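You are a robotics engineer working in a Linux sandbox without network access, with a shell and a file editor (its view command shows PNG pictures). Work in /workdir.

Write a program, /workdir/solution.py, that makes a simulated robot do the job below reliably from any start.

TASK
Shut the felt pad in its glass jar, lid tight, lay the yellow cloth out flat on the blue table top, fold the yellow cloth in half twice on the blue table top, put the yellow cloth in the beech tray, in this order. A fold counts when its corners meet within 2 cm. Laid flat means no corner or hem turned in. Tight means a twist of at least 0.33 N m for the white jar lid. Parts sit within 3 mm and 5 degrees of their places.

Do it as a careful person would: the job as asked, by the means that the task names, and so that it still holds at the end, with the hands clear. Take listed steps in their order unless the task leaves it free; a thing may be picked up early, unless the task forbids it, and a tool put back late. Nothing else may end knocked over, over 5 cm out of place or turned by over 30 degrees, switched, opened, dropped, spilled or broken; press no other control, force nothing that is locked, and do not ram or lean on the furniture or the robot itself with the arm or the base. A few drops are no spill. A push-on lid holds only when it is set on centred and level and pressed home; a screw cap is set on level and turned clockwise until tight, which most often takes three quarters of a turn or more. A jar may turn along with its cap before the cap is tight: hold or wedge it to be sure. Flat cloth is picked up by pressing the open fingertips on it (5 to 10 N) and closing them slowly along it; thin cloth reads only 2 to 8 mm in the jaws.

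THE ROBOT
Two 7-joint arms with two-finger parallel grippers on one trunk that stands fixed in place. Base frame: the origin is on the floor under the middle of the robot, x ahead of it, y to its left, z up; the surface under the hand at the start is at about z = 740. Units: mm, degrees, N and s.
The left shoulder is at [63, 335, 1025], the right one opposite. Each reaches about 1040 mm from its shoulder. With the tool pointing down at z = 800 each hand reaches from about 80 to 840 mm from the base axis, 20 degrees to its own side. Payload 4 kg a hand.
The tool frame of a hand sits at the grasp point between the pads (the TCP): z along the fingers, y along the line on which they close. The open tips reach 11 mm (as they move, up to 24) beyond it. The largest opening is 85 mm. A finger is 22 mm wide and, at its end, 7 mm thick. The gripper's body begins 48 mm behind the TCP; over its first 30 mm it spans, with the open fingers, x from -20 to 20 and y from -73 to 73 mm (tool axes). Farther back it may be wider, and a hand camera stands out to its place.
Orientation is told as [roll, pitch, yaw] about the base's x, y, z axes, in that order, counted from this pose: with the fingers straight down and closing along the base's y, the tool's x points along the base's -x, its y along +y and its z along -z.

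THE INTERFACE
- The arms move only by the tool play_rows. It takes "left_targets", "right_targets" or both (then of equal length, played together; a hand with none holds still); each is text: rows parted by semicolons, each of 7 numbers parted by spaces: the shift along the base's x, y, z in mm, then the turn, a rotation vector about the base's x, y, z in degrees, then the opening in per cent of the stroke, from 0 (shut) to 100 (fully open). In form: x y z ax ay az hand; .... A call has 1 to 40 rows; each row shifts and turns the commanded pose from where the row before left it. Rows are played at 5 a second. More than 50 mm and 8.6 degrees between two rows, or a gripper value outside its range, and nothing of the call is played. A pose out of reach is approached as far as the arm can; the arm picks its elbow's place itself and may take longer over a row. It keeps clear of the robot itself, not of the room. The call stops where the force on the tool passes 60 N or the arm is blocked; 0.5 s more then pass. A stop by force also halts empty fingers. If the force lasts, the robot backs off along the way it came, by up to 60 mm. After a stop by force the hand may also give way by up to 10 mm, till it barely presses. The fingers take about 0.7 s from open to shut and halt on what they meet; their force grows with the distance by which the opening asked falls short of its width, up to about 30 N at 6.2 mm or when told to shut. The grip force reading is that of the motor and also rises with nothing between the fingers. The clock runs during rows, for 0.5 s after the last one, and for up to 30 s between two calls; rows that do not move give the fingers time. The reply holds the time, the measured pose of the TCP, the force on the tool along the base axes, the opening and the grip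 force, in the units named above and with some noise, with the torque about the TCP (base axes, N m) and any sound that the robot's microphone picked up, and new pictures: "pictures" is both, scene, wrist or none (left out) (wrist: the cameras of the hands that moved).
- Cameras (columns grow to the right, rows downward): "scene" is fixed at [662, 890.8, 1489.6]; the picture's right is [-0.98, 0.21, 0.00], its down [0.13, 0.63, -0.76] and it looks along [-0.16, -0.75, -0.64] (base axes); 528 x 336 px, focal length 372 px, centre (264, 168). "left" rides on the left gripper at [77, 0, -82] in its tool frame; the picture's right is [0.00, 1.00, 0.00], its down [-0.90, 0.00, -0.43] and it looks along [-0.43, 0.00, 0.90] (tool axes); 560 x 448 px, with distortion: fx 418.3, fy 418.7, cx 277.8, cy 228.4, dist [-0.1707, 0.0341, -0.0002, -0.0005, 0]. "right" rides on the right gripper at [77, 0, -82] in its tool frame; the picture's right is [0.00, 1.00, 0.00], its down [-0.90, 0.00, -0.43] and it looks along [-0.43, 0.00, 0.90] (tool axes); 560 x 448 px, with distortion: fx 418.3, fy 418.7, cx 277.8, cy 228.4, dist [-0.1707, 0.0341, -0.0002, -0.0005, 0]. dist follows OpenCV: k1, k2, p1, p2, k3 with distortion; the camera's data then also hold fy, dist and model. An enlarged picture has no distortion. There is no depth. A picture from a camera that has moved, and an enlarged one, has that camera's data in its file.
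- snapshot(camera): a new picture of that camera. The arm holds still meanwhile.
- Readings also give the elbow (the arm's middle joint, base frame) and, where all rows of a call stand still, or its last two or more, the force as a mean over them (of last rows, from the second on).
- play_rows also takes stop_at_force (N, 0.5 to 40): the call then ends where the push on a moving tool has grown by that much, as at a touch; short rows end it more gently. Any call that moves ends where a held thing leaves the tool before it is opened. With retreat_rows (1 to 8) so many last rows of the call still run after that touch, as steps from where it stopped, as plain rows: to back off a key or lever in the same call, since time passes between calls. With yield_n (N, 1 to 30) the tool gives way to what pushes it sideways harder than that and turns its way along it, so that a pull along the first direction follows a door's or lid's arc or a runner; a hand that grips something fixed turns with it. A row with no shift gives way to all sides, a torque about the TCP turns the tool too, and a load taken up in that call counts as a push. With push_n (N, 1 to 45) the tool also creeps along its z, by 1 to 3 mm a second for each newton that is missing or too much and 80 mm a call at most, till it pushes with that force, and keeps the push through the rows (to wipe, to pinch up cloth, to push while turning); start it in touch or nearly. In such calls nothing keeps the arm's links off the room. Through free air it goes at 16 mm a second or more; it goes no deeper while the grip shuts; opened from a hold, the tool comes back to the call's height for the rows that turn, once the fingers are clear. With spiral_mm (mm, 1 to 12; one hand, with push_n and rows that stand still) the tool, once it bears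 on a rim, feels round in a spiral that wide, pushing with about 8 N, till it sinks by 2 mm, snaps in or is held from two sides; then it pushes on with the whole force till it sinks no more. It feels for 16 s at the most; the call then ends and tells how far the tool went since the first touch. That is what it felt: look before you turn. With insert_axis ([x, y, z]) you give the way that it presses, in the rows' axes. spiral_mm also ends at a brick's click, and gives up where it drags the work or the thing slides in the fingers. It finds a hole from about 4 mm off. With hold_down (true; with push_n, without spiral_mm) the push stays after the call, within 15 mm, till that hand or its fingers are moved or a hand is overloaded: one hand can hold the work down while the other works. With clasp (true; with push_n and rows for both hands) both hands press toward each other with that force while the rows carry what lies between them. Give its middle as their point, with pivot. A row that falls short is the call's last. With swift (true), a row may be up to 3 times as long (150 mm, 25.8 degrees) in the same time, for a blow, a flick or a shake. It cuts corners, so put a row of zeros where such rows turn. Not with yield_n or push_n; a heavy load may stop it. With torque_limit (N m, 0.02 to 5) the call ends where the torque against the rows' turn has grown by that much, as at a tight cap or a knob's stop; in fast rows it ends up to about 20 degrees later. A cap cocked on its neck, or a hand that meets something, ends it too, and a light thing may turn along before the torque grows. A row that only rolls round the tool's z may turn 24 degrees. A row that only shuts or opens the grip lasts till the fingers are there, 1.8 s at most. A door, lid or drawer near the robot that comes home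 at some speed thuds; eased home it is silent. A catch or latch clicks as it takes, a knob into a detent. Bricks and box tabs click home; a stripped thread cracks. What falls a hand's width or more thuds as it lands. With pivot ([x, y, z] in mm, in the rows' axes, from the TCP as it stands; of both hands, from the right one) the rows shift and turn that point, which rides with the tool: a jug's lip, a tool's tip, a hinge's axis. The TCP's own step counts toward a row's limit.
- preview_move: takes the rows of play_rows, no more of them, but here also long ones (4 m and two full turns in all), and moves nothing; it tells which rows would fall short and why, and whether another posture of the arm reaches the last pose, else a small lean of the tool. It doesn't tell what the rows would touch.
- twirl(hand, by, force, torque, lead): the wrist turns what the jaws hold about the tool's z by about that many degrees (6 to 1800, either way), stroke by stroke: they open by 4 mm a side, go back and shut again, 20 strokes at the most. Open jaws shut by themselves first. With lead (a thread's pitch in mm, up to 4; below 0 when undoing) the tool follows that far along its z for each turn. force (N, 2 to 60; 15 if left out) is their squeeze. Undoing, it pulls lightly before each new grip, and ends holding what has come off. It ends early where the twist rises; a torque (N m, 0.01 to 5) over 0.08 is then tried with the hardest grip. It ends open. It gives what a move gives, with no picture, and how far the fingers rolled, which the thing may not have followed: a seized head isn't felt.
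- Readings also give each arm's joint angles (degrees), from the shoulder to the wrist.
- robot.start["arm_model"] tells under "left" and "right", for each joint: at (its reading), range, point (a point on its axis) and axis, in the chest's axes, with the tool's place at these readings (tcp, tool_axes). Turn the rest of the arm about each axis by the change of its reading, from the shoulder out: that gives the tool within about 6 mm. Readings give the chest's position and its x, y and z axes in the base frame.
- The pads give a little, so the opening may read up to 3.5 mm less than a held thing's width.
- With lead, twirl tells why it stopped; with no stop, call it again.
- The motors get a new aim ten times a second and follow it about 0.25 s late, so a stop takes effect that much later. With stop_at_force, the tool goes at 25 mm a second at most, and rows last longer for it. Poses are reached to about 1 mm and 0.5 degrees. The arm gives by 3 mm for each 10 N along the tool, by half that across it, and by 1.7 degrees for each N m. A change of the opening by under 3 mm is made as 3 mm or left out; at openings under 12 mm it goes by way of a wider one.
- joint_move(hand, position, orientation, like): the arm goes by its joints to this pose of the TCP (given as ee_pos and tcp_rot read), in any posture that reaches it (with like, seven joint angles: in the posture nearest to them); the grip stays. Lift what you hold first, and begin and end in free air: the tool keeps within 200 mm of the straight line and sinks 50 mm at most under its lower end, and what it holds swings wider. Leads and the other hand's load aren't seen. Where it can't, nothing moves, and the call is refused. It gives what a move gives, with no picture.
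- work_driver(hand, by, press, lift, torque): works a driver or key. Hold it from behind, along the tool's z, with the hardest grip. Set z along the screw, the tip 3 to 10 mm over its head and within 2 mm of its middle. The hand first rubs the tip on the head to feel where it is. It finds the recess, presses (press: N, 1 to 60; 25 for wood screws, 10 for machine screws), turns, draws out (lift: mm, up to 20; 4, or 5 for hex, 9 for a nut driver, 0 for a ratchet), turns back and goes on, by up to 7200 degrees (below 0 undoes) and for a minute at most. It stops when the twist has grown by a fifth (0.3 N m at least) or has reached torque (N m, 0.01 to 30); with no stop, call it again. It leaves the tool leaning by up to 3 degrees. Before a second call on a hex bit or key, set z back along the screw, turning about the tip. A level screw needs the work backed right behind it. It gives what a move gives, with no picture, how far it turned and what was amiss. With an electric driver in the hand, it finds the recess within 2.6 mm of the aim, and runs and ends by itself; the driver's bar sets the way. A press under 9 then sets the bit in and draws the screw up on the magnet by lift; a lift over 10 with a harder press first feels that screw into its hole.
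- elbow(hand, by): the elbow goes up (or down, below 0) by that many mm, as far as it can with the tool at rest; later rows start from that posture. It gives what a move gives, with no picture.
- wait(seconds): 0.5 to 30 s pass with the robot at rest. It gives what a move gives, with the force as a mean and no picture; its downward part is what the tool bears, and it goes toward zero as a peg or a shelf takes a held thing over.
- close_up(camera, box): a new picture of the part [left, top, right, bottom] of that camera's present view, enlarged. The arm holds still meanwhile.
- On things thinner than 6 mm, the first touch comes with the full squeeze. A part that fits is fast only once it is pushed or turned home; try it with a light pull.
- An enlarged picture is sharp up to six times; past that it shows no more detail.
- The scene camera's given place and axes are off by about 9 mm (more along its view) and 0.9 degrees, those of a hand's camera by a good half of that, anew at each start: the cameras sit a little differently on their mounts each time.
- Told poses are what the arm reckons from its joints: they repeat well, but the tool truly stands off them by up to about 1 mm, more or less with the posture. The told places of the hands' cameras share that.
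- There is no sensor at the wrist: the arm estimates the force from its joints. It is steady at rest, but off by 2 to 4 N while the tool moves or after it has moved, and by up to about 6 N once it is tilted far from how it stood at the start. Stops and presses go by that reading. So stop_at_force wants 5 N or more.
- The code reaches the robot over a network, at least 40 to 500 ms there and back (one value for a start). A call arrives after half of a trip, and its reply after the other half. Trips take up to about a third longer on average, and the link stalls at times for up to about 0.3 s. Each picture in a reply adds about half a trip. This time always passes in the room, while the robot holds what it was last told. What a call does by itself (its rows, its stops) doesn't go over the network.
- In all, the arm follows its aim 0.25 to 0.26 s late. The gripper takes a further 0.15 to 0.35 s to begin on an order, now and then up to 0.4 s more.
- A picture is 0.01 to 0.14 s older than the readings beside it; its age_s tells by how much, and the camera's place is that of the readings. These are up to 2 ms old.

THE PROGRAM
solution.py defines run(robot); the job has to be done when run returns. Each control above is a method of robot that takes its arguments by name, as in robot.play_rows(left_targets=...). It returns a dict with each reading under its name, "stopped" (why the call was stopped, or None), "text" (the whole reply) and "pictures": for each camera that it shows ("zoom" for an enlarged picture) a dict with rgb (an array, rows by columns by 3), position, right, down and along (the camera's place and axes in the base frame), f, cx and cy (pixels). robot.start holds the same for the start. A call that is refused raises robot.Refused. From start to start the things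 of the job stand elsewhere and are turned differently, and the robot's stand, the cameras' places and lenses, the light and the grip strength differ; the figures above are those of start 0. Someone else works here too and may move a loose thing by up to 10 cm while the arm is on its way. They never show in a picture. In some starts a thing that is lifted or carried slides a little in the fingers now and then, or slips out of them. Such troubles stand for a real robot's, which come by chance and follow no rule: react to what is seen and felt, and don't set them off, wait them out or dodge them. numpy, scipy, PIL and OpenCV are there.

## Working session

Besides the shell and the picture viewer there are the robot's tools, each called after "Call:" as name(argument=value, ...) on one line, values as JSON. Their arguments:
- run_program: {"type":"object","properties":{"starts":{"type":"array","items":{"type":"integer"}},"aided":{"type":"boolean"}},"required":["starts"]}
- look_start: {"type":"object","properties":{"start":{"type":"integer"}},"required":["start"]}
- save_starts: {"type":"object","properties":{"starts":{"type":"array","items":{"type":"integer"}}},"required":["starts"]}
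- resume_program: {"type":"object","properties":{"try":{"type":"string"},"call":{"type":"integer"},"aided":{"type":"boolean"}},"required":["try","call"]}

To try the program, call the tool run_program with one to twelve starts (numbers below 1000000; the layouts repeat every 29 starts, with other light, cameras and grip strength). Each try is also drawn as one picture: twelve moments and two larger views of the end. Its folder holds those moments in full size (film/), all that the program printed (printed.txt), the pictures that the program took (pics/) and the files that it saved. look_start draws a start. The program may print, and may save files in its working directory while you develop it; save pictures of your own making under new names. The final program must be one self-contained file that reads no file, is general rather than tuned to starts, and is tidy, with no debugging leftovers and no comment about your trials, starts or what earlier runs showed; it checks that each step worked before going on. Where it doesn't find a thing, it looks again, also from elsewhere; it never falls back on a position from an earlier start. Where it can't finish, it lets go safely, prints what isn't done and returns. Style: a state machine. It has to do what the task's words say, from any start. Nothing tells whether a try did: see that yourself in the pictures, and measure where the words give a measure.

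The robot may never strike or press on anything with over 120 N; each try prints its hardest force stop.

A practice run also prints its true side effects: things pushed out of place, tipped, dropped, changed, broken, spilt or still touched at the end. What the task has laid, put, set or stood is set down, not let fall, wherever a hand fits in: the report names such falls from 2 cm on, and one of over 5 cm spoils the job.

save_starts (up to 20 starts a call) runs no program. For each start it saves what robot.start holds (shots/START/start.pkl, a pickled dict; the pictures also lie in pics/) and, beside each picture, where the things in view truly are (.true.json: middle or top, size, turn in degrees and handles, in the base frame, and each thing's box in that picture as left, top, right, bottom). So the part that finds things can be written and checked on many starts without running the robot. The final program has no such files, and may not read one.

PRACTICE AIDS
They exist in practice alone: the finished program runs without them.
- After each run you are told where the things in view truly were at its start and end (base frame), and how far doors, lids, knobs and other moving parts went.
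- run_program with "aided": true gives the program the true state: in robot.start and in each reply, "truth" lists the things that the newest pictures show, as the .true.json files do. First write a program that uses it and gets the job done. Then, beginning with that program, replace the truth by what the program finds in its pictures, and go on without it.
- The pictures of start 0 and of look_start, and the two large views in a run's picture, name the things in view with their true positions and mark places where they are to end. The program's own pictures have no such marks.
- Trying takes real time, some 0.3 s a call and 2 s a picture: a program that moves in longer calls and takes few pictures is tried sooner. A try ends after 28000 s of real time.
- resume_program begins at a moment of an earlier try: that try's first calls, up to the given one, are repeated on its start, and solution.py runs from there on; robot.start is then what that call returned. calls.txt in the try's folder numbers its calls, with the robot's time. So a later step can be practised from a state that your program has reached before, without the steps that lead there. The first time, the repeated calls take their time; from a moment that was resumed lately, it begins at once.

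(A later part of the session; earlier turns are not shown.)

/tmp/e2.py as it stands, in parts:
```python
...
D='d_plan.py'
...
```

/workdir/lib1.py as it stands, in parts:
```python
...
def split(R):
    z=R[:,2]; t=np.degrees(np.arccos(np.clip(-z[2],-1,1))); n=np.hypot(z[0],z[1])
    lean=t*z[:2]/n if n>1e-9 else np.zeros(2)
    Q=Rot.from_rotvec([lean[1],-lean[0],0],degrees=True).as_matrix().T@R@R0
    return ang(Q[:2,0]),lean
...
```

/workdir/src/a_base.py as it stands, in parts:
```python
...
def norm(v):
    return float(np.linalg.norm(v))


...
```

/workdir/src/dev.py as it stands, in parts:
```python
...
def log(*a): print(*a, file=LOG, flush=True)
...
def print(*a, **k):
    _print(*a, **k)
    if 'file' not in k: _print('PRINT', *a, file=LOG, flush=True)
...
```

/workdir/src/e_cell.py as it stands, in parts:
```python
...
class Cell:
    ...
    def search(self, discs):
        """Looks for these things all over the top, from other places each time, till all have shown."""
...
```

```bash
cd /workdir; python tools/f4.py 061 062 066 067 068 071 072 074_start150 2>&1 | grep -v "END\|PRINT fl\|PRINT lid" | cut -c1-175 | sed -E 's/  +/ /g; s/sides \[[^]]*\]//' | head -150
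```

```text
061_start3
 LOOK share 0.506  miss 7 W-U1 [ 1 -5 -2] W-U2 [ 3 -3 -2] lenU 358 W+-2
 PLAN fold True span 159->0.0 cost 179 turn 23 way 22 edge [-152 0] l[-165 14] cl-0 tilt8 r[-165 -144] cl-0 tilt40
 now wide l 50.4/0 r 78.8/0 W-U1 [ 1 -5 -2] W-U2 [ 3 -3 -2] lenU 358 W+-2
 now half l 14.4/1 r 13.7/2 W-U1 [ 3 -3 -2] W-U2 [ 2 -3 -2] lenU 283 W+0
 now shut l 2.3/24 r 13.7/2 W-U1 [ 3 -3 -2] W-U2 [ 2 -3 -2] lenU 283 W+0
 now wide l 2.3/25 r 78.4/0 W-U1 [ 2 -3 -2] W-U2 [ 1 -2 -2] lenU 285 W+-1
 now half l 2.3/25 r 15.6/4 W-U1 [ 4 -3 -2] W-U2 [ 1 -4 -2] lenU 200 W+1
 now shut l 2.3/25 r 4.4/25 W-U1 [ 4 -3 -2] W-U2 [ 6 -16 -3] lenU 193 W+13
 now hung l 2.0/25 r 4.4/26 W-U1 [ 7 3 -3] W-U2 [-3 14 -9] U2-U1 [ 16 -24 -4] z 816 max 29
 now grazed l 2.0/24 r 4.4/25 W-U1 [ 6 1 -1] W-U2 [-4 15 0] U2-U1 [ 10 -13 -3] z 744 max 17
 now glide l 2.3/24 r 4.4/25 W-U1 [ 7 4 -1] W-U2 [ 0 15 1] U2-U1 [ 9 -5 -4] z 745 max 15
 now landed l 2.3/25 r 4.4/24 W-U1 [6 6 0] W-U2 [ 1 11 2] U2-U1 [ 8 4 -4] z 745 max 18
 now opened l 24.1/0 r 24.4/0 W-U1 [ 6 4 -1] W-U2 [ 0 11 2] U2-U1 [ 8 0 -4] z 745 max 14
062_start101
 LOOK share 0.510  miss 6 W-U1 [ 3 -8 -1] W-U2 [ 1 -5 -1] lenU 372 W+3
 PLAN fold True span 148->0.0 cost 142 turn -0 way 0 edge [-171 0] l[-124 -59] cl0 tilt0 r[-123 -207] cl0 tilt40
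 now half l 12.9/2 r 12.4/4 W-U1 [ 1 -8 -1] W-U2 [ 0 -4 -1] lenU 305 W+4
 now shut l 4.4/23 r 12.4/3 W-U1 [ 1 -8 -1] W-U2 [ 0 -4 -1] lenU 305 W+4
 now half l 4.4/23 r 14.5/4 W-U1 [ -2 -16 -1] W-U2 [ 10 -5 -14] lenU 214 W+11
 now shut l 4.4/23 r 4.4/36 W-U1 [ 0 -15 -1] W-U2 [ 6 -1 -12] lenU 223 W+14
 now hung l 4.4/23 r 4.4/37 W-U1 [ 10 6 -21] W-U2 [ 14 -10 -2] U2-U1 [-33 -6 23] z 797 max 63
 now landed l 4.4/23 r 4.8/37 W-U1 [17 22 -3] W-U2 [6 5 0] U2-U1 [-28 -21 -3] z 744 max 62
 LOOK share 0.274  miss 28 W-U1 [17 22 -3] W-U2 [ 5 3 -1] U2-U1 [-25 -15 -2] z 744 max 56
 STOW 8 (['right'], 11, 'turn', 6)
 now half l 84.9/0 r 11.3/2 W-U1 [16 21 -3] W-U2 [ 3 5 -1] U2-U1 [-24 -20 -2] z 744 max 57
 now shut l 84.9/0 r 2.1/37 W-U1 [17 21 -3] W-U2 [ 2 11 0] U2-U1 [-22 -27 -3] z 744 max 62
 now opened l 84.9/0 r 34.5/1 W-U1 [17 2 21] W-U2 [ 7 32 -3] U2-U1 [-23 -48 -11] z 761 max 72
 LOOK share 0.284  miss 33 W-U1 [17 2 20] W-U2 [ 7 32 -3] U2-U1 [-23 -47 -11] z 761 max 70
062_start102
 LOOK share 0.510  miss 7 W-U1 [-19 -9 0] W-U2 [-35 -2 0] lenU 336 W+16
 PLAN fold True span 159->0.0 cost 194 turn 21 way 22 edge [-194 -69] l[-90 -31] cl2 tilt0 r[ -85 -189] cl2 tilt40
 now half l 13.0/2 r 13.7/2 W-U1 [-17 -5 0] W-U2 [-34 -4 0] lenU 272 W+13
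 now shut l 3.2/17 r 13.3/1 W-U1 [-17 -5 0] W-U2 [-34 -4 0] lenU 272 W+13
 now half l 3.2/17 r 13.3/3 W-U1 [-18 1 0] W-U2 [-34 -10 0] lenU 198 W+2
 now shut l 3.2/18 r 4.0/37 W-U1 [-16 -1 0] W-U2 [-37 -6 0] lenU 188 W+10
 now hung l 3.2/18 r 4.0/37 W-U1 [-5 -6 8] W-U2 [-16 -12 -24] U2-U1 [11 19 8] z 812 max 31
 now landed l 2.9/37 r 4.3/37 W-U1 [ 2 -9 0] W-U2 [-37 -3 -3] U2-U1 [20 13 -1] z 745 max 37
 LOOK share 0.261  miss 7 W-U1 [ 3 -10 0] W-U2 [-37 -2 -3] U2-U1 [21 13 0] z 744 max 37
 STOW 8 (['left'], 12, 'turn', -24)
 now half l 14.0/1 r 85.3/0 W-U1 [ 3 -10 0] W-U2 [-34 -4 -3] U2-U1 [21 13 0] z 744 max 34
 now shut l 4.3/37 r 85.3/0 W-U1 [ 2 -10 0] W-U2 [-34 -4 -3] U2-U1 [21 13 0] z 744 max 34
 now opened l 34.6/1 r 85.3/0 W-U1 [-3 -3 -2] W-U2 [-35 6 -2] U2-U1 [25 -2 1] z 749 max 36
 LOOK share 0.261  miss 7 W-U1 [-3 -3 -2] W-U2 [-35 6 -2] U2-U1 [25 -2 1] z 749 max 36
 PRINT The job is done.
062_start105
 LOOK share 0.509  miss 4 W-U1 [-1 -1 -4] W-U2 [ 4 -11 -11] lenU 348 W+10
 PLAN fold True span 159->0.0 cost 163 turn -0 way 0 edge [-253 -118] l[-164 -42] cl0 tilt0 r[-164 -201] cl0 tilt40
 now half l 12.5/3 r 12.7/31 W-U1 [-1 0 -4] W-U2 [ 2 -12 -12] lenU 275 W+12
 now shut l 3.2/38 r 14.8/4 W-U1 [ 0 1 -4] W-U2 [ 2 -11 -11] lenU 273 W+12
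 now half l 3.2/37 r 14.0/3 W-U1 [-2 -5 -2] W-U2 [ -2 -7 -11] lenU 266 W+2
 now shut l 3.2/38 r 4.8/37 W-U1 [-3 -4 -3] W-U2 [ -1 -7 -11] lenU 268 W+3
 now hung l 3.2/38 r 4.1/38 W-U1 [ 8 1 -8] W-U2 [ -2 14 -13] U2-U1 [ 9 -43 2] z 788 max 45
 now landed l 3.6/38 r 4.3/37 W-U1 [ 5 7 -7] W-U2 [2 8 0] U2-U1 [ -4 -11 -7] z 748 max 20
 LOOK share 0.248  miss 4 W-U1 [ 5 6 -5] W-U2 [2 8 0] U2-U1 [ -4 -10 -5] z 746 max 18
 STOW 12 (['right'], 14, 'turn', 27)
 now half l 85.3/0 r 15.3/6 W-U1 [ 5 6 -7] W-U2 [2 8 0] U2-U1 [-3 -4 -8] z 749 max 13
 now shut l 85.3/0 r 8.0/22 W-U1 [ 4 6 -6] W-U2 [3 8 1] U2-U1 [-4 -2 -8] z 749 max 11
 now opened l 85.3/0 r 34.4/1 W-U1 [-1 5 -7] W-U2 [-4 11 1] U2-U1 [ -4 -3 -10] z 757 max 14
 LOOK share 0.254  miss 11 W-U1 [-1 5 -7] W-U2 [-4 11 1] U2-U1 [ -4 -3 -10] z 757 max 14
 PRINT The job is done.
062_start109
062_start112
 LOOK share 0.507  miss 8 W-U1 [ 3 -6 0] W-U2 [ 0 -1 -2] lenU 351 W+5
 PLAN fold True span 160->0.0 cost 180 turn 22 way 22 edge [-204 0] l[-164 15] cl0 tilt0 r[-163 -144] cl0 tilt40
 now half l 12.5/3 r 14.4/6 W-U1 [ 3 -7 0] W-U2 [ 0 -1 -2] lenU 284 W+6
 now shut l 2.7/43 r 14.4/5 W-U1 [ 3 -7 0] W-U2 [ 0 -1 -2] lenU 284 W+6
 now half l 2.7/43 r 14.8/4 W-U1 [ 1 -8 0] W-U2 [ 1 -1 -2] lenU 203 W+7
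 now shut l 2.7/43 r 4.6/43 W-U1 [ 3 -16 0] W-U2 [ 1 -1 -2] lenU 193 W+15
 now hung l 2.7/43 r 4.6/43 W-U1 [ 6 1 -21] W-U2 [-3 -7 -4] U2-U1 [0 7 3] z 813 max 25
 now landed l 2.7/42 r 4.6/42 W-U1 [ 0 24 -1] W-U2 [2 4 0] U2-U1 [-6 1 2] z 742 max 24
 LOOK share 0.262  miss 23 W-U1 [ 1 24 -1] W-U2 [ 2 4 -1] U2-U1 [-6 1 3] z 742 max 24
 STOW 12 (['right'], 12, 'turn', -44)
 now half l 85.1/0 r 14.8/6 W-U1 [ 0 24 -1] W-U2 [ 1 4 -1] U2-U1 [-4 0 3] z 742 max 25
 now shut l 85.1/0 r 9.9/36 W-U1 [ 0 24 -1] W-U2 [ 2 4 -1] U2-U1 [-5 0 3] z 742 max 25
 now opened l 85.1/0 r 33.8/0 W-U1 [18 13 0] W-U2 [5 1 0] U2-U1 [-12 -3 0] z 749 max 34
 LOOK share 0.265  miss 28 W-U1 [18 13 0] W-U2 [5 1 0] U2-U1 [-12 -3 0] z 749 max 34
 PRINT The job is done.
062_start355
 LOOK share 0.524  miss 37 W-U1 [-35 23 0] W-U2 [ 5 21 -1] lenU 377 W+-2
062_start87
 LOOK share 0.506  miss 6 W-U1 [ 1 0 -1] W-U2 [ 0 -2 -2] lenU 373 W+2
 PLAN fold True span 149->0.0 cost 130 turn -0 way 0 edge [-201 -120] l[-90 8] cl0 tilt0 r[ -89 -141] cl0 tilt40
 now half l 13.2/3 r 16.1/7 W-U1 [ 7 16 -2] W-U2 [-1 -2 -2] lenU 308 W+18
 now shut l 3.5/26 r 16.1/8 W-U1 [ 8 16 -2] W-U2 [-1 -2 -2] lenU 308 W+18
 now half l 3.5/26 r 18.7/4 W-U1 [ 6 18 -2] W-U2 [-1 -2 -2] lenU 241 W+20
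 now shut l 3.5/26 r 4.4/26 W-U1 [ 7 23 0] W-U2 [-1 -3 -2] lenU 224 W+26
 now hung l 3.5/26 r 4.4/26 W-U1 [ 16 -16 -30] W-U2 [-1 3 -6] U2-U1 [ 18 -27 -21] z 823 max 40
 now landed l 3.5/26 r 4.8/26 W-U1 [13 20 -3] W-U2 [ 4 12 0] U2-U1 [ 8 3 -5] z 746 max 24
 LOOK share 0.262  miss 18 W-U1 [12 20 -3] W-U2 [ 4 12 0] U2-U1 [ 8 2 -5] z 746 max 24
 STOW 12 (['right'], 13, 'turn', 23)
 now half l 85.1/0 r 13.2/3 W-U1 [13 20 -3] W-U2 [ 4 12 0] U2-U1 [ 8 3 -5] z 746 max 24
 now shut l 85.1/0 r 2.0/26 W-U1 [ 7 30 -5] W-U2 [ 5 12 1] U2-U1 [ 2 12 -7] z 748 max 31
 now opened l 85.1/0 r 34.8/1 W-U1 [ 3 31 32] W-U2 [ 5 3 15] U2-U1 [-4 26 11] z 752 max 45
 LOOK share 0.266  miss 24 W-U1 [ 3 31 32] W-U2 [ 5 3 15] U2-U1 [-4 26 11] z 752 max 45
 PRINT The job is done.
062_start88
 LOOK share 0.502  miss 8 W-U1 [ 3 1 -1] W-U2 [ 3 3 -4] lenU 353 W+2
 PLAN fold True span 160->0.0 cost 95 turn -0 way 0 edge [-167 -58] l[ -70 -144] cl0 tilt40 r[-72 16] cl0 tilt0
 now half l 15.6/6 r 14.4/2 W-U1 [ 4 1 -1] W-U2 [ 2 4 -5] lenU 288 W+3
 now shut l 15.2/5 r 3.4/23 W-U1 [ 4 1 -1] W-U2 [ 3 4 -5] lenU 288 W+3
 now half l 12.2/0 r 3.4/23 W-U1 [ 4 -7 0] W-U2 [ 1 0 -2] lenU 202 W+7
 now shut l 4.9/23 r 3.4/23 W-U1 [ 5 -17 -1] W-U2 [ 0 0 -2] lenU 191 W+17
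 now hung l 4.9/23 r 3.0/22 W-U1 [ 10 4 -14] W-U2 [ 2 -17 -6] U2-U1 [ 0 20 8] z 808 max 29
 now landed l 4.9/23 r 3.0/23 W-U1 [10 16 2] W-U2 [ 1 4 -3] U2-U1 [ 0 -3 6] z 741 max 22
 LOOK share 0.255  miss 11 W-U1 [10 16 2] W-U2 [ 1 4 -3] U2-U1 [-1 -2 6] z 741 max 21
 STOW 12 (['right'], 11, 'turn', 0)
 now half l 85.1/0 r 17.9/0 W-U1 [11 16 2] W-U2 [ 0 4 -4] U2-U1 [ 2 -4 7] z 741 max 22
 now shut l 85.1/0 r 5.3/23 W-U1 [11 16 1] W-U2 [ 1 5 -5] U2-U1 [ 1 -15 8] z 741 max 33
 now opened l 85.1/0 r 33.8/0 W-U1 [ 8 11 2] W-U2 [ 1 4 -3] U2-U1 [ -5 -27 7] z 747 max 40
 LOOK share 0.266  miss 24 W-U1 [ 8 11 2] W-U2 [ 1 4 -3] U2-U1 [ -5 -27 7] z 747 max 40
 PRINT The job is done.
062_start92
 LOOK share 0.504  miss 6 W-U1 [ 5 2 -1] W-U2 [ 2 0 -2] lenU 371 W+2
 PLAN fold True span 150->0.0 cost 164 turn 22 way 22 edge [-195 -1] l[-89 9] cl0 tilt0 r[ -88 -141] cl0 tilt40
 now half l 13.2/2 r 15.6/3 W-U1 [14 20 0] W-U2 [ 2 -3 -1] lenU 302 W+23
 now shut l 3.6/22 r 15.6/4 W-U1 [15 20 0] W-U2 [ 2 -3 -1] lenU 302 W+23
 now half l 3.6/22 r 14.4/3 W-U1 [14 36 0] W-U2 [ 3 -5 -3] lenU 217 W+41
 now shut l 3.6/21 r 5.2/22 W-U1 [14 40 0] W-U2 [ 10 -19 -3] lenU 190 W+59
 now hung l 3.6/22 r 5.2/22 W-U1 [ 18 -1 -22] W-U2 [ 17 26 -27] U2-U1 [ 7 -24 2] z 820 max 41
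 now landed l 4.0/22 r 5.2/22 W-U1 [ 6 19 0] W-U2 [ 8 60 0] U2-U1 [ 1 -38 -1] z 742 max 61
 LOOK share 0.264  miss 10 W-U1 [ 5 19 0] W-U2 [ 8 61 0] U2-U1 [ 1 -39 -1] z 742 max 62
 STOW 16 (['right'], 13, 'turn', -42)
 now half l 85.2/0 r 11.6/1 W-U1 [ 6 19 0] W-U2 [ 8 60 0] U2-U1 [ 1 -38 -1] z 742 max 61
 now shut l 85.2/0 r 4.4/22 W-U1 [ 6 19 0] W-U2 [ 8 60 0] U2-U1 [ 1 -38 -1] z 742 max 61
 now opened l 85.2/0 r 34.0/0 W-U1 [15 6 0] W-U2 [39 11 1] U2-U1 [-18 -3 -2] z 749 max 41
 LOOK share 0.266  miss 16 W-U1 [15 6 0] W-U2 [39 11 1] U2-U1 [-18 -3 -2] z 749 max 41
 PRINT The job is done.
062_start95
 LOOK share 0.505  miss 5 W-U1 [-1 -5 -2] W-U2 [ 0 -3 -2] lenU 352 W+2
 PLAN fold True span 158->0.0 cost 193 turn 44 way 45 edge [-207 -78] l[-181 -48] cl1 tilt0 r[-179 -206] cl1 tilt40
 now half l 12.9/3 r 21.6/3 W-U1 [-2 -5 -2] W-U2 [ 1 2 -2] lenU 288 W+7
 now shut l 2.1/35 r 14.0/2 W-U1 [-2 -5 -2] W-U2 [ 0 2 -2] lenU 288 W+7
 now half l 2.1/35 r 14.0/4 W-U1 [-5 -2 -2] W-U2 [ 0 3 -2] lenU 242 W+5
 now shut l 2.1/35 r 4.4/35 W-U1 [-6 -2 -2] W-U2 [ 1 3 -2] lenU 233 W+5
 now hung l 2.1/34 r 4.4/35 W-U1 [-9 3 -6] W-U2 [-1 -3 -3] U2-U1 [-13 16 -3] z 796 max 21
 now landed l 2.1/34 r 4.8/35 W-U1 [-8 7 2] W-U2 [-4 1 -2] U2-U1 [-8 5 6] z 741 max 14
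 LOOK share 0.253  miss 2 W-U1 [-8 6 2] W-U2 [-4 0 -2] U2-U1 [-8 4 6] z 741 max 13
 STOW 12 (['right'], 12, 'turn', -23)
 now half l 84.9/0 r 11.3/1 W-U1 [-8 6 2] W-U2 [-4 0 -2] U2-U1 [-8 4 6] z 741 max 13
 now shut l 84.9/0 r 3.2/35 W-U1 [-8 7 2] W-U2 [-5 1 -2] U2-U1 [-7 4 6] z 741 max 14
 now opened l 84.9/0 r 34.5/0 W-U1 [-5 7 2] W-U2 [-6 7 -2] U2-U1 [-1 0 6] z 747 max 11
 LOOK share 0.263  miss 18 W-U1 [-5 7 2] W-U2 [-6 7 -2] U2-U1 [-1 0 6] z 747 max 11
 PRINT The job is done.
062_start97
062_start98
 LOOK share 0.495  miss 11 W-U1 [13 -7 2] W-U2 [ -5 6 -15] lenU 369 W+5
 PLAN fold True span 141->0.0 cost 134 turn 4 way 0 edge [-218 -127] l[-156 -192] cl-4 tilt40 r[-146 -51] cl-4 tilt0
 now half l 15.3/3 r 14.3/2 W-U1 [16 -4 1] W-U2 [ -6 8 -16] lenU 302 W+8
 now shut l 15.0/3 r 2.4/24 W-U1 [16 -4 1] W-U2 [ -6 9 -16] lenU 302 W+7
```

```bash
cd /workdir; for r in $(ls runs | cut -c1-3 | uniq); do d=$(ls -d runs/${r}_* | head -1); n=$(ls -d runs/${r}_* | wc -l); e=$(grep -h '^END' runs/${r}_*/log.txt 2>/dev/null | awk '{print int($2)}' | sort -n | tail -1); doc=$(grep -A1 "def fold" $d/solution.py 2>/dev/null | grep '"""' | head -1 | cut -c9-110); echo "$r x$n ${e}s $doc"; done | awk '{k=$0; sub(/^[^ ]+ [^ ]+ [^ ]+/,"",k); if(k==p) printf "%s %s %s; ", $1,$2,$3; else printf "\n%s\n   ", $0; p=k}'; echo; for i in 1 2 3 7 8 9 10 11 12 13 14 15 16 17 18 19 20; do echo "--- exp$i"; grep -v '^\s*$' src/exp$i.py | head -4 | cut -c1-170; done
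```

```text
003 x1 s 
   004 x1 s; 005 x12 s; 006 x1 s; 007 x1 s; 008 x2 s; 009 x1 s; 010 x1 s; 011 x1 s; 012 x1 s; 013 x1 s; 014 x12 s; 015 x12 s; 016 x1 s; 017 x1 s; 
018 x3 310s oughly by how much the corners of a folded cloth miss each other, told by how much larger its outline 
   019 x6 355s; 020 x4 443s; 021 x12 691s; 022 x1 612s; 023 x1 766s; 024 x1 644s; 025 x12 706s; 026 x1 20s; 027 x12 849s; 028 x12 1024s; 029 x1 494s; 030 x1 496s; 031 x1 453s; 032 x1 489s; 033 x1 477s; 034 x1 481s; 035 x1 475s; 036 x1 485s; 037 x1 648s; 038 x1 489s; 039 x1 480s; 040 x1 549s; 041 x1 518s; 042 x1 550s; 043 x12 985s; 044 x1 853s; 045 x12 944s; 046 x1 495s; 047 x1 715s; 048 x12 1018s; 049 x1 517s; 050 x1 509s; 051 x1 516s; 052 x1 527s; 053 x1 505s; 054 x1 630s; 055 x1 497s; 056 x1 500s; 057 x1 519s; 058 x1 591s; 059 x1 521s; 060 x1 538s; 061 x1 545s; 062 x12 1192s; 063 x1 587s; 064 x1 577s; 065 x1 616s; 066 x1 610s; 067 x1 661s; 
068 x12 1283s """Lifts the cloth by both ends of its middle line, so that the halves hang evenly, and lays it down s
   069 x1 865s; 070 x1 733s; 071 x1 654s; 072 x1 644s; 073 x1 772s; 074 x12 1231s; 075 x1 58s; 076 x12 1207s; 
--- exp1
def look(A,T,side,xy,tag,height=560):
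    a=azimuth(side,xy); cam=at(xy-ray(a)*60,TOP+height)
    for tilt in (32,38,44,50):
        P=Pose(cam,a,ray(a)*tilt); P=P.shifted(-P.axes@np.array([77,0,-82.]))
--- exp2
def look(A,T,side,xy,tag,height=600):
    a=azimuth(side,xy); cam=at(xy-ray(a)*170,TOP+height)
    for tilt in (32,38,44,50):
        P=Pose(cam,a,ray(a)*tilt); P=P.shifted(-P.axes@np.array([77,0,-82.]))
--- exp3
@guarded
def run(robot):
    A=Arms(robot); T=table_of(robot); w=50; uc=-130; zone=T.point(uc,-100); U=bearing(T.u)
    near=np.array([292.,-85+32]); far=np.array([450.,-88+32]); d=np.array([0,1.])
--- exp7
def shot(A, tag):
    r = SPY.close_up(camera='scene', box=BOX)['pictures']['zoom']['rgb']
    cv2.imwrite(f'my_{tag}.png', r[:, :, ::-1])
    log('   now', tag, *[f"{s[0]} {A.gap(s)}/{A.reply[s + '_grasp_force']:.0f}" for s in SIDES], tcloth())
--- exp8
STOP = lambda name, clock: False
def main(robot):
    job, state = load_state(robot, '028_start3', 174); A = job.cell.arms; cell = job.cell; s = 'right'; o = 'left'; k = [0]
    def shot(tag):
--- exp9
STOP = lambda name, clock: False
def main(robot):
    job, state = load_state(robot, '040_start3', N); A = job.cell.arms; cell = job.cell; s = 'right'; k = [0]
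    def shot(tag):
--- exp10
KK = [0]
def shot(c, tag):
    A = c.arms
    for s in SIDES:
--- exp11
KK = [0]
def shot(c, tag):
    if not P.get('pics', True): return
    ims = [SPY.snapshot(camera=s)['pictures'][s]['rgb'][130:, 40:520, ::-1] for s in SIDES]
--- exp12
RNG = np.random.default_rng(START)
A_ = dict(glide=45.0, short=16.0, back=0.0, smooth=12.0, ahead=6.0)
VARS = [dict(name='o7p36', corner=dict(outer=7.0), lay=dict(A_, pitch=36.0)),
        dict(name='o14p36', corner=dict(outer=14.0), lay=dict(A_, pitch=36.0)),
--- exp13
STOP = lambda name, clock: name == 'flatten' or name == 'stow' and not P.get('tow') and (JOB.cloth.look(TOP + 7.) and True)
KK = [0]
def PEEKAT(c, tag):
    A = c.arms
--- exp14
STOP = lambda name, clock: False
KK = [0]
def PEEKAT(c, tag):
    A = c.arms
--- exp15
STOP = lambda name, clock: False
KK = [0]
def PEEKAT(c, tag):
    A = c.arms
--- exp16
STOP = lambda name, clock: False
def Q():
    SPY.snapshot(camera='scene'); return np.array(SPY.truth['yellow cloth']['own_corners'], float)
def main(robot):
--- exp17
STOP = lambda name, clock: name == 'flatten' and clock > 1150
MODE = dict(tags=(), pics=(), name='')
def PEEKAT(c, tag):
    A = c.arms
--- exp18
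STOP = lambda name, clock: False
def truthq():
    return np.array(SPY.truth['yellow cloth']['own_corners'], float)
def show(tag, cam='scene'):
--- exp19
STOP = lambda name, clock: False
MODE = dict(tags=(), pics=(), name='')
def PEEKAT(c, tag):
    A = c.arms
--- exp20
STOP = lambda name, clock: name in ('flatten', 'unfold') and clock > 1120
MODE = dict(tags=(), pics=(), name='')
LEAN = 20.0 if START % 2 else -99.0
def PEEKAT(c, tag):
```

```bash
cd /workdir; for r in 028 043 048; do d=$(ls -d runs/${r}_* | head -1); echo "=== $r"; awk '/    def fold\(/{p=1;c=0} p{print; c++} c>26{exit}' $d/solution.py | cut -c1-170; done; python tools/f4.py 028 043 045 048 2>&1 | grep -E "^0|LOOK" | sed -E 's/  +/ /g; s/sides \[[^]]*\]//' | grep -E "^0|max" | cut -c1-120 | tr '\n' '~' | sed -E 's/(0[0-9]+_start[0-9]+~)+(0[0-9]+_start)/\2/g' | tr '~' '\n' | head -60
```

```text
=== 028
    def fold(self, outline, sides, look_ahead, bias):
        """Lifts the cloth by both ends of its middle line, so that the halves hang evenly, and lays it down so.
        The lower half takes the longer way round the fingers, so it is given `bias` more. Tells whether there was a way."""
        plans = [plans_to_fold(self.cell.table(), self.zone(), outline, k, look_ahead) for k in sides]
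        plan = self.pick(heapq.merge(*plans, key=lambda plan: plan.cost))
        if plan is None:
            return False
        upper = at(turned(-plan.lane.way, -plan.carry.turn), 0.0)
        plan.carry.holds = {side: hold.shifted(upper * bias) for side, hold in plan.carry.holds.items()}
        self.lay_down(plan)
        self.size, self.crease, self.trail = (plan.lay.width, plan.lay.length), plan.lane.way, None
        return True

    def stow(self, outline):
        """Takes the folded cloth by the middle of its last crease and lays it in the tray."""
        cell, corners = self.cell, outline.corners()
        lengths = sides_of(corners)
        k = min(range(4), key=lambda k: side_corners(corners, k)[0].inward @ self.crease)
        ends = side_corners(corners, k)
        middle = replace(ends[0], point=(ends[0].point + ends[1].point) / 2, inset=0.0, outer=SCOOP, exact=True)
        inside = replace(cell.tray, half=np.full(2, TRAY_HALF.min() - 12.0))
        plan = self.plan(outline, [middle], Lay(inside, lengths[k - 1], lengths[k], head=PINCH + SCOOP, floor=TRAY_FLOOR, opening=34.0))
        if plan is None:
            raise Trouble("the folded cloth can't be taken to the tray")
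        self.lay_down(plan)


=== 043
    def fold(self, outline, sides, crease, bias):
        """Lifts the cloth by both ends of its middle line, so that the halves hang evenly, and lays it down so.
        The lower half takes the longer way round the fingers, so it is given `bias` more. Tells whether there was a way."""
        plans = [plans_to_fold(self.cell.table(), self.zone(), self.cell.tray, outline, k, crease) for k in sides]
        plan = self.pick(heapq.merge(*plans))
        if plan is None:
            return False
        upper = at(turned(-plan.lane.way, -plan.carry.turn), 0.0)
        plan.carry.holds = {side: hold.shifted(upper * bias) for side, hold in plan.carry.holds.items()}
        self.lay_down(plan)
        self.size, self.crease, self.trail = (plan.lay.width, plan.lay.length), plan.lane.way, None
        return True

    def stow(self, outline):
        """Takes the folded cloth by its last crease and draws it over a rim into the tray. Tells whether there was a way."""
        for holds, route, way in routes_to_stow(self.cell.table(), self.cell.tray, outline, self.crease)[:6]:
            if self.rehearse([holds, *route]):
                self.pinch(holds)
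                self.follow(route[:-1], 130.0)
                self.follow(route[-1:], 60.0)
                self.release(dict.fromkeys(holds, way), 34.0)
                self.expected = self.cell.tray.centre
                return True
        return False


# ---------------------------------------------------------------- the job
=== 048
    def fold(self, outline, sides, crease, bias):
        """Lifts the cloth by both ends of its middle line, so that the halves hang evenly, and lays it down so.
        The lower half takes the longer way round the fingers, so it is given `bias` more. Tells whether there was a way."""
        plans = [plans_to_fold(self.cell.table(), self.zone(), self.cell.tray, outline, k, crease) for k in sides]
        plan = self.pick(heapq.merge(*plans))
        if plan is None:
            return False
        upper = at(turned(-plan.lane.way, -plan.carry.turn), 0.0)
        plan.carry.holds = {side: hold.shifted(upper * bias) for side, hold in plan.carry.holds.items()}
        self.lay_down(plan)
        self.size, self.crease, self.trail = (plan.lay.width, plan.lay.length), plan.lane.way, None
        return True

    def tow(self, outline, tows_from):
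        """Takes the folded cloth by its last crease and draws it along. Tells whether there was a way."""
        for holds, route, way in routes_to_tow(self.cell.table(), outline, self.crease, tows_from)[:6]:
            if self.rehearse([holds, *route]):
                self.pinch(holds)
                self.follow(route[:-1], 130.0)
                self.follow(route[-1:], 60.0)
                self.release(dict.fromkeys(holds, way), 34.0)
                self.crease, self.expected = way, next(iter(route[-1].values())).p[:2] - 55.0 * way
                return True
        return False


# ---------------------------------------------------------------- the job
028_start11
 LOOK share 0.253  miss 3 W-U1 [-7 0 -1] W-U2 [-3 11 2] U2-U1 [ -2 -14 -5] z 746 max 15
 LOOK share 0.266  miss 11 W-U1 [ 1 2 -2] W-U2 [-12 -5 2] U2-U1 [14 4 -6] z 753 max 16
028_start12
 LOOK share 0.255  miss 3 W-U1 [-1 5 -3] W-U2 [-12 8 0] U2-U1 [13 0 -7] z 748 max 15
 LOOK share 0.202  miss 49 W-U1 [-44 15 0] W-U2 [-11 -3 -3] U2-U1 [-50 50 3] z 747 max 77
028_start14
 LOOK share 0.261  miss 5 W-U1 [-55 -7 0] W-U2 [-7 8 0] U2-U1 [-51 -15 2] z 741 max 58
 LOOK share 0.183  miss 59 W-U1 [ -2 -52 1] W-U2 [-9 0 2] U2-U1 [ 13 -76 0] z 747 max 77
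028_start17
 LOOK share 0.298  miss 33 W-U1 [-56 106 0] W-U2 [-47 65 10] U2-U1 [-5 13 0] z 741 max 120
028_start2
 LOOK share 0.264  miss 15 W-U1 [-15 15 0] W-U2 [-60 -15 0] U2-U1 [52 31 -1] z 742 max 69
028_start9
 LOOK share 0.256  miss 5 W-U1 [-1 -2 -2] W-U2 [-13 7 2] U2-U1 [14 -6 -5] z 746 max 16
 LOOK share 0.260  miss 11 W-U1 [-3 5 -3] W-U2 [-5 1 2] U2-U1 [ 3 -1 -5] z 752 max 9
043_start59
 LOOK share 0.257  miss 8 W-U1 [ 3 2 -3] W-U2 [ 7 15 0] U2-U1 [ -5 -13 -4] z 745 max 17
 LOOK share 0.263  miss 12 W-U1 [ 3 7 -2] W-U2 [3 8 1] U2-U1 [ 0 0 -5] z 752 max 9
 LOOK share 0.256  miss 5 W-U1 [ 1 2 -1] W-U2 [6 9 3] U2-U1 [ -4 -10 -6] z 747 max 14
 LOOK share 0.257  miss 9 W-U1 [2 8 0] W-U2 [3 4 3] U2-U1 [-1 4 -5] z 752 max 8
043_start61
 LOOK share 0.247  miss 6 W-U1 [-86 -6 -12] W-U2 [-1 -3 -2] U2-U1 [-84 3 -9] z 753 max 87
 LOOK share 0.248  miss 10 W-U1 [-17 83 -11] W-U2 [15 0 -1] U2-U1 [-29 81 -8] z 758 max 86
 LOOK share 0.249  miss 4 W-U1 [-86 29 0] W-U2 [-1 -3 -1] U2-U1 [-85 38 3] z 741 max 93
 LOOK share 0.262  miss 8 W-U1 [0 7 1] W-U2 [-2 0 -2] U2-U1 [6 7 5] z 747 max 10
043_start64
 LOOK share 0.256  miss 12 W-U1 [12 7 2] W-U2 [12 27 0] U2-U1 [ 2 -21 -5] z 746 max 31
 LOOK share 0.263  miss 23 W-U1 [ 8 10 2] W-U2 [ 2 17 1] U2-U1 [ 7 -5 -7] z 754 max 18
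043_start66
 LOOK share 0.245  miss 18 W-U1 [-18 4 -13] W-U2 [-77 -16 -12] U2-U1 [61 27 -2] z 755 max 83
 LOOK share 0.258  miss 14 W-U1 [ -8 14 -25] W-U2 [-39 49 -15] U2-U1 [ 36 -37 -10] z 772 max 69
043_start70
 LOOK share 0.256  miss 6 W-U1 [ 2 9 -6] W-U2 [ 9 13 0] U2-U1 [-2 -7 -7] z 748 max 17
 LOOK share 0.261  miss 10 W-U1 [-3 1 -3] W-U2 [ 5 10 0] U2-U1 [-5 -9 -4] z 751 max 11
045_start78
 LOOK share 0.271  miss 34 W-U1 [-52 23 -8] W-U2 [ 5 10 -1] U2-U1 [-18 39 4] z 749 max 57
 LOOK share 0.277  miss 15 W-U1 [-16 12 7] W-U2 [11 9 2] U2-U1 [18 5 -1] z 755 max 45
045_start82
 LOOK share 0.280  miss 28 W-U1 [-15 77 0] W-U2 [-5 4 -2] U2-U1 [-35 43 2] z 741 max 78
 LOOK share 0.278  miss 37 W-U1 [20 56 0] W-U2 [ 0 2 -1] U2-U1 [ 7 41 1] z 747 max 59
048_start85
```

```bash
cd /workdir; cat > tools/f5.py <<'E'
import re,sys,glob,numpy as np
rows=[]
for d in sorted(glob.glob('/workdir/runs/0*')):
    try: L=open(d+'/log.txt').read().split('\n')
    except: continue
    st=''; pre=None; plan=None; gaps=''
    for l in L:
        if l.startswith('STATE'): st=l.split()[1]
        if 'PLAN' in l and st=='second_fold': plan=l
        if st=='second_fold' and 'follow<' in l and 'lay_down' in l: gaps=' '.join(re.findall(r'gap ([\d.]+)',l))
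        if 'LOOK' in l and ' q [' in l:
            q=np.array(eval(re.search(r'q (\[\[.*\]\])',l)[1]),float); D=np.linalg.norm(q[:,None]-q,axis=2)
            if st=='second_fold':
                a=0; b=int(np.argsort(D[0])[1]); c,e=[i for i in range(4) if i not in(a,b)]
                if abs(c-a)%2==0: c,e=e,c
                idx=[a,b,c,e] if q[a,2]+q[c,2]>=q[b,2]+q[e,2] else [b,a,e,c]
                pre=(q,D,idx); plan=None
            elif st=='stow' and pre and plan:
                q0,D0,i=pre; ln=max(D0[i[0],i[2]],D0[i[1],i[3]])
                m=re.search(r'turn (-?\d+).*way (-?\d+)',plan)
                rows.append((b if False else ('01' if {i[0],i[1]} in({0,1},{2,3}) else '03'),d.split('/')[-1],ln,max(D0[i[0],i[1]],D0[i[2],i[3]]),D[i[0],i[1]],D[i[2],i[3]],D[i[0],i[2]],D[i[1],i[3]],D.max(),m[1],m[2],gaps,re.findall(r'tilt(\d+)',plan))); pre=None
for r in sorted(rows): print(r[0],r[1],'len %.0f pre %.0f | WU %.0f %.0f UU %.0f WW %.0f max %.0f'%r[2:9],'turn',r[9],'way',r[10],'gaps',r[11],*r[12])
E
python tools/f5.py
```

```text
01 021_start12 len 374 pre 51 | WU 43 51 UU 28 WW 5 max 51 turn 87 way 90 gaps  0 24
01 021_start25 len 375 pre 68 | WU 80 61 UU 97 WW 46 max 104 turn -89 way 90 gaps  24 0
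01 025_start18 len 376 pre 4 | WU 2 5 UU 12 WW 9 max 13 turn 91 way 90 gaps  0 24
01 028_start11 len 378 pre 14 | WU 7 12 UU 15 WW 4 max 15 turn -87 way 90 gaps 4.8 4.4 24 0
01 028_start14 len 376 pre 6 | WU 55 11 UU 53 WW 4 max 58 turn 90 way 90 gaps 5.3 7.1 0 24
01 028_start17 len 375 pre 8 | WU 120 81 UU 14 WW 30 max 120 turn 90 way 90 gaps 4.1 2.4 0 24
01 028_start3 len 375 pre 8 | WU 123 168 UU 48 WW 15 max 168 turn -90 way 90 gaps 2.3 5.2 32 0
01 028_start6 len 373 pre 14 | WU 125 196 UU 80 WW 25 max 196 turn -90 way 90 gaps 2.4 4.0 24 0
01 028_start9 len 378 pre 10 | WU 3 15 UU 16 WW 4 max 16 turn 90 way 90 gaps 4.2 5.3 0 24
01 043_start61 len 376 pre 12 | WU 91 3 UU 93 WW 6 max 93 turn -91 way 90 gaps 4.8 3.1 24 0
01 043_start64 len 377 pre 14 | WU 14 30 UU 22 WW 7 max 31 turn 0 way 0 gaps 2.2 4.1 0 24
01 043_start70 len 371 pre 12 | WU 11 16 UU 10 WW 6 max 17 turn 0 way 0 gaps 4.3 4.3 0 16
01 045_start78 len 378 pre 6 | WU 57 11 UU 43 WW 48 max 57 turn 22 way 22 gaps 1.7 4.1 0 8
01 045_start82 len 377 pre 23 | WU 78 7 UU 55 WW 39 max 78 turn 16 way 22 gaps 3.1 3.7 0 32
01 062_start101 len 375 pre 9 | WU 28 6 UU 29 WW 50 max 56 turn -0 way 0 gaps 4.4 4.8 0 40
01 062_start87 len 375 pre 3 | WU 24 13 UU 10 WW 6 max 24 turn -0 way 0 gaps 3.5 4.8 0 40
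01 062_start92 len 373 pre 5 | WU 20 62 UU 39 WW 5 max 62 turn 22 way 22 gaps 4.0 5.2 0 40
01 062_start98 len 374 pre 17 | WU 4 11 UU 26 WW 35 max 35 turn 4 way 0 gaps 5.1 2.4 40 0
01 066_start92 len 373 pre 5 | WU 140 121 UU 31 WW 13 max 151 turn 22 way 22 gaps 4.4 2.8 0 40
01 067_start92 len 373 pre 5 | WU 11 12 UU 9 WW 4 max 15 turn 22 way 22 gaps 4.8 5.2 0 40
01 068_start127 len 378 pre 20 | WU 119 92 UU 76 WW 11 max 131 turn 5 way 0 gaps 3.3 2.4 40 0
01 074_start147 len 375 pre 19 | WU 24 60 UU 50 WW 5 max 60 turn 1 way 0 gaps 3.7 4.1 40 16
01 076_start193 len 375 pre 5 | WU 25 56 UU 27 WW 58 max 82 turn -45 way -45 gaps 3.7 3.7 24 0
01 076_start195 len 378 pre 7 | WU 112 131 UU 23 WW 78 max 152 turn 0 way 0 gaps 2.9 12.7 0 24
03 021_start2 len 351 pre 62 | WU 216 64 UU 37 WW 234 max 241 turn 86 way 90 gaps  0 24
03 021_start5 len 355 pre 36 | WU 30 41 UU 33 WW 35 max 58 turn -89 way 90 gaps  24 0
03 021_start6 len 352 pre 41 | WU 14 26 UU 8 WW 23 max 34 turn -89 way 90 gaps  16 0
03 024_start6 len 356 pre 6 | WU 3 11 UU 17 WW 5 max 17 turn 90 way 90 gaps  0 16
03 025_start24 len 358 pre 11 | WU 9 10 UU 15 WW 7 max 16 turn -2 way -180 gaps  0 24
03 028_start1 len 357 pre 10 | WU 174 171 UU 19 WW 15 max 189 turn 90 way 90 gaps 4.6 2.7 0 24
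03 028_start12 len 355 pre 6 | WU 6 14 UU 15 WW 5 max 15 turn 91 way 90 gaps 5.6 3.9 0 24
03 028_start2 len 356 pre 7 | WU 21 62 UU 61 WW 7 max 69 turn 90 way 90 gaps 5.2 4.5 0 24
03 028_start22 len 359 pre 39 | WU 170 155 UU 35 WW 15 max 177 turn 3 way 0 gaps 2.3 4.3 24 0
03 028_start3 len 358 pre 5 | WU 106 194 UU 100 WW 60 max 194 turn 90 way 90 gaps 2.9 2.3 8 24
03 028_start6 len 356 pre 10 | WU 122 100 UU 62 WW 147 max 150 turn -90 way 90 gaps 2.4 4.0 24 0
03 029_start3 len 358 pre 5 | WU 115 184 UU 56 WW 72 max 184 turn 90 way 90 gaps 2.3 2.3 8 24
03 030_start3 len 358 pre 5 | WU 172 152 UU 48 WW 35 max 200 turn 90 way 90 gaps 2.3 2.3 8 32
03 040_start3 len 358 pre 5 | WU 9 14 UU 16 WW 10 max 20 turn 90 way 90 gaps 2.3 4.0 8 24
03 043_start59 len 351 pre 9 | WU 2 11 UU 12 WW 4 max 14 turn -1 way 0 gaps 4.0 5.9 0 24
03 043_start59 len 357 pre 6 | WU 5 17 UU 14 WW 1 max 17 turn -1 way 0 gaps 4.3 5.2 0 24
03 043_start61 len 356 pre 6 | WU 87 4 UU 85 WW 6 max 87 turn -90 way 90 gaps 4.1 3.6 24 0
03 043_start66 len 351 pre 19 | WU 23 80 UU 67 WW 7 max 83 turn 90 way 90 gaps 4.5 3.8 0 24
03 062_start102 len 352 pre 35 | WU 10 37 UU 25 WW 28 max 37 turn 21 way 22 gaps 2.9 4.3 0 40
03 062_start105 len 358 pre 16 | WU 9 8 UU 12 WW 11 max 18 turn -0 way 0 gaps 3.6 4.3 0 40
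03 062_start112 len 356 pre 7 | WU 24 5 UU 7 WW 20 max 24 turn 22 way 22 gaps 2.7 4.6 0 40
03 062_start88 len 355 pre 6 | WU 19 5 UU 6 WW 17 max 21 turn -0 way 0 gaps 4.9 3.0 40 0
03 062_start95 len 354 pre 5 | WU 10 4 UU 11 WW 5 max 13 turn 44 way 45 gaps 2.1 4.8 0 40
03 068_start119 len 349 pre 126 | WU 7 9 UU 12 WW 6 max 15 turn 22 way 22 gaps 3.3 5.2 0 40
03 068_start122 len 358 pre 11 | WU 15 8 UU 14 WW 8 max 21 turn -0 way 0 gaps 5.2 3.2 40 0
03 068_start135 len 356 pre 3 | WU 9 5 UU 34 WW 29 max 38 turn -0 way -180 gaps 2.9 4.0 0 40
03 071_start122 len 358 pre 11 | WU 20 7 UU 26 WW 11 max 30 turn -0 way 0 gaps 4.3 3.2 40 0
03 072_start122 len 358 pre 11 | WU 15 5 UU 30 WW 16 max 30 turn -0 way 0 gaps 4.1 3.2 24 0
03 074_start150 len 356 pre 7 | WU 8 16 UU 17 WW 6 max 18 turn 0 way 0 gaps 6.5 5.1 0 8
03 076_start200 len 356 pre 7 | WU 55 13 UU 90 WW 57 max 98 turn 0 way 0 gaps 0.0 1.6 16 0
```

```bash
cd /workdir; cat > tools/f1.py <<'E'
import re,sys,glob,numpy as np
rows=[]
for d in sorted(glob.glob('/workdir/runs/0*')):
    if d.split('/')[-1]<'043': continue
    try: L=open(d+'/log.txt').read().split('\n')
    except: continue
    st=''; plan=None; q0=None; hung=''
    for l in L:
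        if l.startswith('STATE'): st=l.split()[1]
        if 'PLAN fold True' in l and st=='flatten': plan=l; hung=''
        if plan and 'now hung' in l: hung=re.search(r'q (\[\[.*\]\])',l)[1]
        if 'LOOK' in l and ' q [' in l:
            q=np.array(eval(re.search(r'q (\[\[.*\]\])',l)[1]),float); D=np.linalg.norm(q[:,None]-q,axis=2)
            if st=='flatten': q0=D; plan=None; sh=l.split()[2]
            elif st=='second_fold' and plan:
                c='01' if D[0,1]+D[2,3]<D[0,3]+D[1,2] else '03'; e=(D[0,1],D[2,3]) if c=='01' else (D[0,3],D[1,2])
                m=re.search(r'turn (-?\d+).*way (-?\d+) edge (\[.*?\]) (.*)',plan)
                rows.append((abs(int(m[1]))>30,c,d.split('/')[-1],sh,'%.0f %.0f'%e,'turn',m[1],'way',m[2],m[3],re.sub(' +',' ',m[4]),'est',re.search(r'miss (\w+)',l)[1])); plan=None
for r in sorted(rows): print(*r[1:])
E
python tools/f1.py
```

```text
01 043_start61 1.004 12 4 turn 1 way 90 [ -68 -214] l[-296 -10] cl89 tilt0 r[ 55 -15] cl89 tilt0 est 7
01 043_start64 1.010 5 14 turn -0 way 90 [-126 -153] l[-333 -18] cl90 tilt0 r[ 21 -16] cl90 tilt0 est 2
01 043_start70 1.000 12 9 turn 2 way 90 [-131 -217] l[-277 -7] cl88 tilt0 r[ 71 -17] cl88 tilt0 est 8
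01 045_start78 1.001 6 5 turn 3 way 90 [-124 -149] l[-315 22] cl87 tilt0 r[36 6] cl87 tilt0 est 5
01 048_start78 1.004 30 13 turn 1 way 90 [-125 -150] l[-297 5] cl89 tilt0 r[54 1] cl89 tilt0 est 6
01 048_start81 0.961 31 28 turn -1 way 90 [-168 -147] l[-346 -20] cl91 tilt0 r[ 8 -16] cl91 tilt0 est 45
01 048_start85 0.974 15 38 turn -1 way 90 [-110 -149] l[-219 -1] cl91 tilt0 r[133 5] cl91 tilt0 est 35
01 062_start101 1.002 9 5 turn -6 way 90 [-124 -214] l[-262 -13] cl96 tilt0 r[86 20] cl96 tilt8 est 6
01 062_start355 0.996 42 22 turn -2 way 90 [-161 -148] l[-324 0] cl92 tilt0 r[28 10] cl92 tilt0 est 37
01 062_start87 0.997 1 3 turn -1 way 90 [ -89 -148] l[-231 2] cl91 tilt0 r[118 8] cl91 tilt0 est 6
01 062_start92 0.997 5 3 turn -1 way 90 [ -88 -150] l[-207 25] cl91 tilt0 r[140 29] cl91 tilt0 est 6
01 074_start147 0.991 4 9 turn 1 way -90 [-128   -3] l[-315 17] cl89 tilt0 r[35 10] cl89 tilt0 est 2
01 076_start191 0.994 3 3 turn 8 way -90 [-168  -38] l[-374 3] cl82 tilt0 r[-28 -42] cl82 tilt0 est 4
01 076_start193 0.997 5 3 turn 2 way 90 [-169 -149] l[-350 -21] cl88 tilt0 r[ -2 -30] cl88 tilt0 est 3
01 076_start195 0.998 7 4 turn -2 way 90 [ -99 -149] l[-315 -20] cl92 tilt0 r[31 -7] cl92 tilt0 est 5
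03 043_start59 1.011 2 6 turn -0 way 90 [-120 -153] l[-285 -16] cl-90 tilt0 r[ 46 -16] cl-90 tilt0 est 8
03 043_start59 1.013 2 9 turn 0 way 90 [-121 -153] l[-286 -14] cl-90 tilt0 r[ 46 -15] cl-90 tilt0 est 4
03 043_start61 1.007 4 6 turn 1 way 90 [ -65 -214] l[-287 -16] cl89 tilt0 r[ 44 -24] cl89 tilt0 est 6
03 043_start66 1.010 19 12 turn 0 way 90 [-171 -150] l[-344 0] cl90 tilt0 r[-13 -1] cl90 tilt0 est 8
03 048_start71 1.020 6 8 turn -0 way 90 [-164 -153] l[-332 -16] cl90 tilt0 r[ 0 -16] cl90 tilt0 est 3
03 048_start72 0.969 37 19 turn -1 way 90 [-174 -213] l[-288 -16] cl-89 tilt0 r[ 42 -11] cl-89 tilt0 est 49
03 048_start79 1.018 3 5 turn 0 way 90 [-187  -93] l[-310 -12] cl-90 tilt0 r[ 23 -12] cl-90 tilt0 est 3
03 048_start84 0.965 36 33 turn -0 way 90 [-131 -150] l[-290 -6] cl90 tilt0 r[45 -5] cl90 tilt0 est 50
03 062_start105 1.010 4 16 turn -1 way 90 [-165 -212] l[-329 -37] cl-89 tilt0 r[ 3 -33] cl-89 tilt0 est 4
03 062_start112 1.010 7 2 turn 1 way 90 [-164 -152] l[-320 -1] cl89 tilt0 r[11 -8] cl89 tilt0 est 8
03 062_start88 0.997 3 6 turn 4 way 90 [ -74 -152] l[-243 6] cl86 tilt0 r[ 79 -15] cl86 tilt0 est 8
03 062_start95 0.995 5 4 turn -2 way 90 [-180 -214] l[-328 -23] cl-88 tilt0 r[ 0 -11] cl-88 tilt0 est 5
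03 068_start119 1.000 126 4 turn -1 way 90 [-116 -210] l[-307 -7] cl-89 tilt0 r[20 -3] cl-89 tilt0 est 5
03 068_start122 0.995 11 4 turn 1 way 90 [-128 -153] l[-324 -10] cl89 tilt0 r[ 5 -14] cl89 tilt0 est 4
03 068_start135 1.014 1 3 turn 0 way 90 [-167 -152] l[-351 12] cl90 tilt0 r[-18 9] cl90 tilt0 est 1
03 068_start136 1.007 1 6 turn 2 way 90 [-124 -151] l[-317 -31] cl88 tilt0 r[ 14 -42] cl88 tilt0 est 4
03 074_start146 1.000 3 8 turn -8 way 90 [ -74 -209] l[-194 -1] cl-82 tilt0 r[131 42] cl-82 tilt8 est 10
03 074_start148 0.999 5 2 turn 7 way -90 [-66   2] l[-302 16] cl83 tilt0 r[ 25 -24] cl83 tilt0 est 1
03 074_start150 0.995 7 5 turn -3 way 90 [ -88 -214] l[-259 -23] cl-87 tilt0 r[67 -5] cl-87 tilt0 est 4
03 074_start151 1.019 3 2 turn -4 way 90 [-132 -215] l[-305 16] cl-86 tilt0 r[28 40] cl-86 tilt0 est 0
03 074_start161 1.002 8 13 turn -5 way 0 [-154  -37] l[-164 182] cl5 tilt24 r[-133 -146] cl5 tilt40 est 14
03 076_start200 0.994 5 7 turn -0 way 90 [ -93 -222] l[-263 -4] cl90 tilt0 r[64 -4] cl90 tilt0 est 2
01 045_start82 0.998 23 9 turn 89 way 90 [-174 -209] l[-126 153] cl1 tilt8 r[-123 -199] cl1 tilt24 est 4
01 062_start98 0.994 15 17 turn -86 way 90 [-143 -212] l[-106 -197] cl176 tilt16 r[-84 153] cl176 tilt0 est 11
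01 068_start127 1.007 13 20 turn -88 way 90 [-141 -211] l[-103 -199] cl178 tilt16 r[-88 153] cl178 tilt0 est 4
01 068_start132 1.006 33 13 turn 92 way 90 [-148 -209] l[-126 187] cl-2 tilt24 r[-141 -164] cl-2 tilt40 est 36
01 068_start140 1.003 17 31 turn 92 way 90 [-175 -209] l[-124 138] cl-2 tilt8 r[-134 -214] cl-2 tilt24 est 32
03 062_start102 1.010 21 35 turn 92 way 90 [ -97 -209] l[-144 139] cl-2 tilt16 r[-154 -194] cl-2 tilt32 est 7
03 068_start120 1.000 16 2 turn -89 way 90 [-120 -205] l[-164 -170] cl-1 tilt8 r[-156 162] cl-1 tilt0 est 17
03 068_start120 1.006 39 29 turn -90 way 90 [-120 -205] l[-211 -212] cl-0 tilt0 r[-209 119] cl-0 tilt0 est 31
03 074_start145 1.003 46 27 turn 95 way 90 [-128 -214] l[-21 185] cl-5 tilt24 r[ -50 -144] cl-5 tilt24 est 18
```

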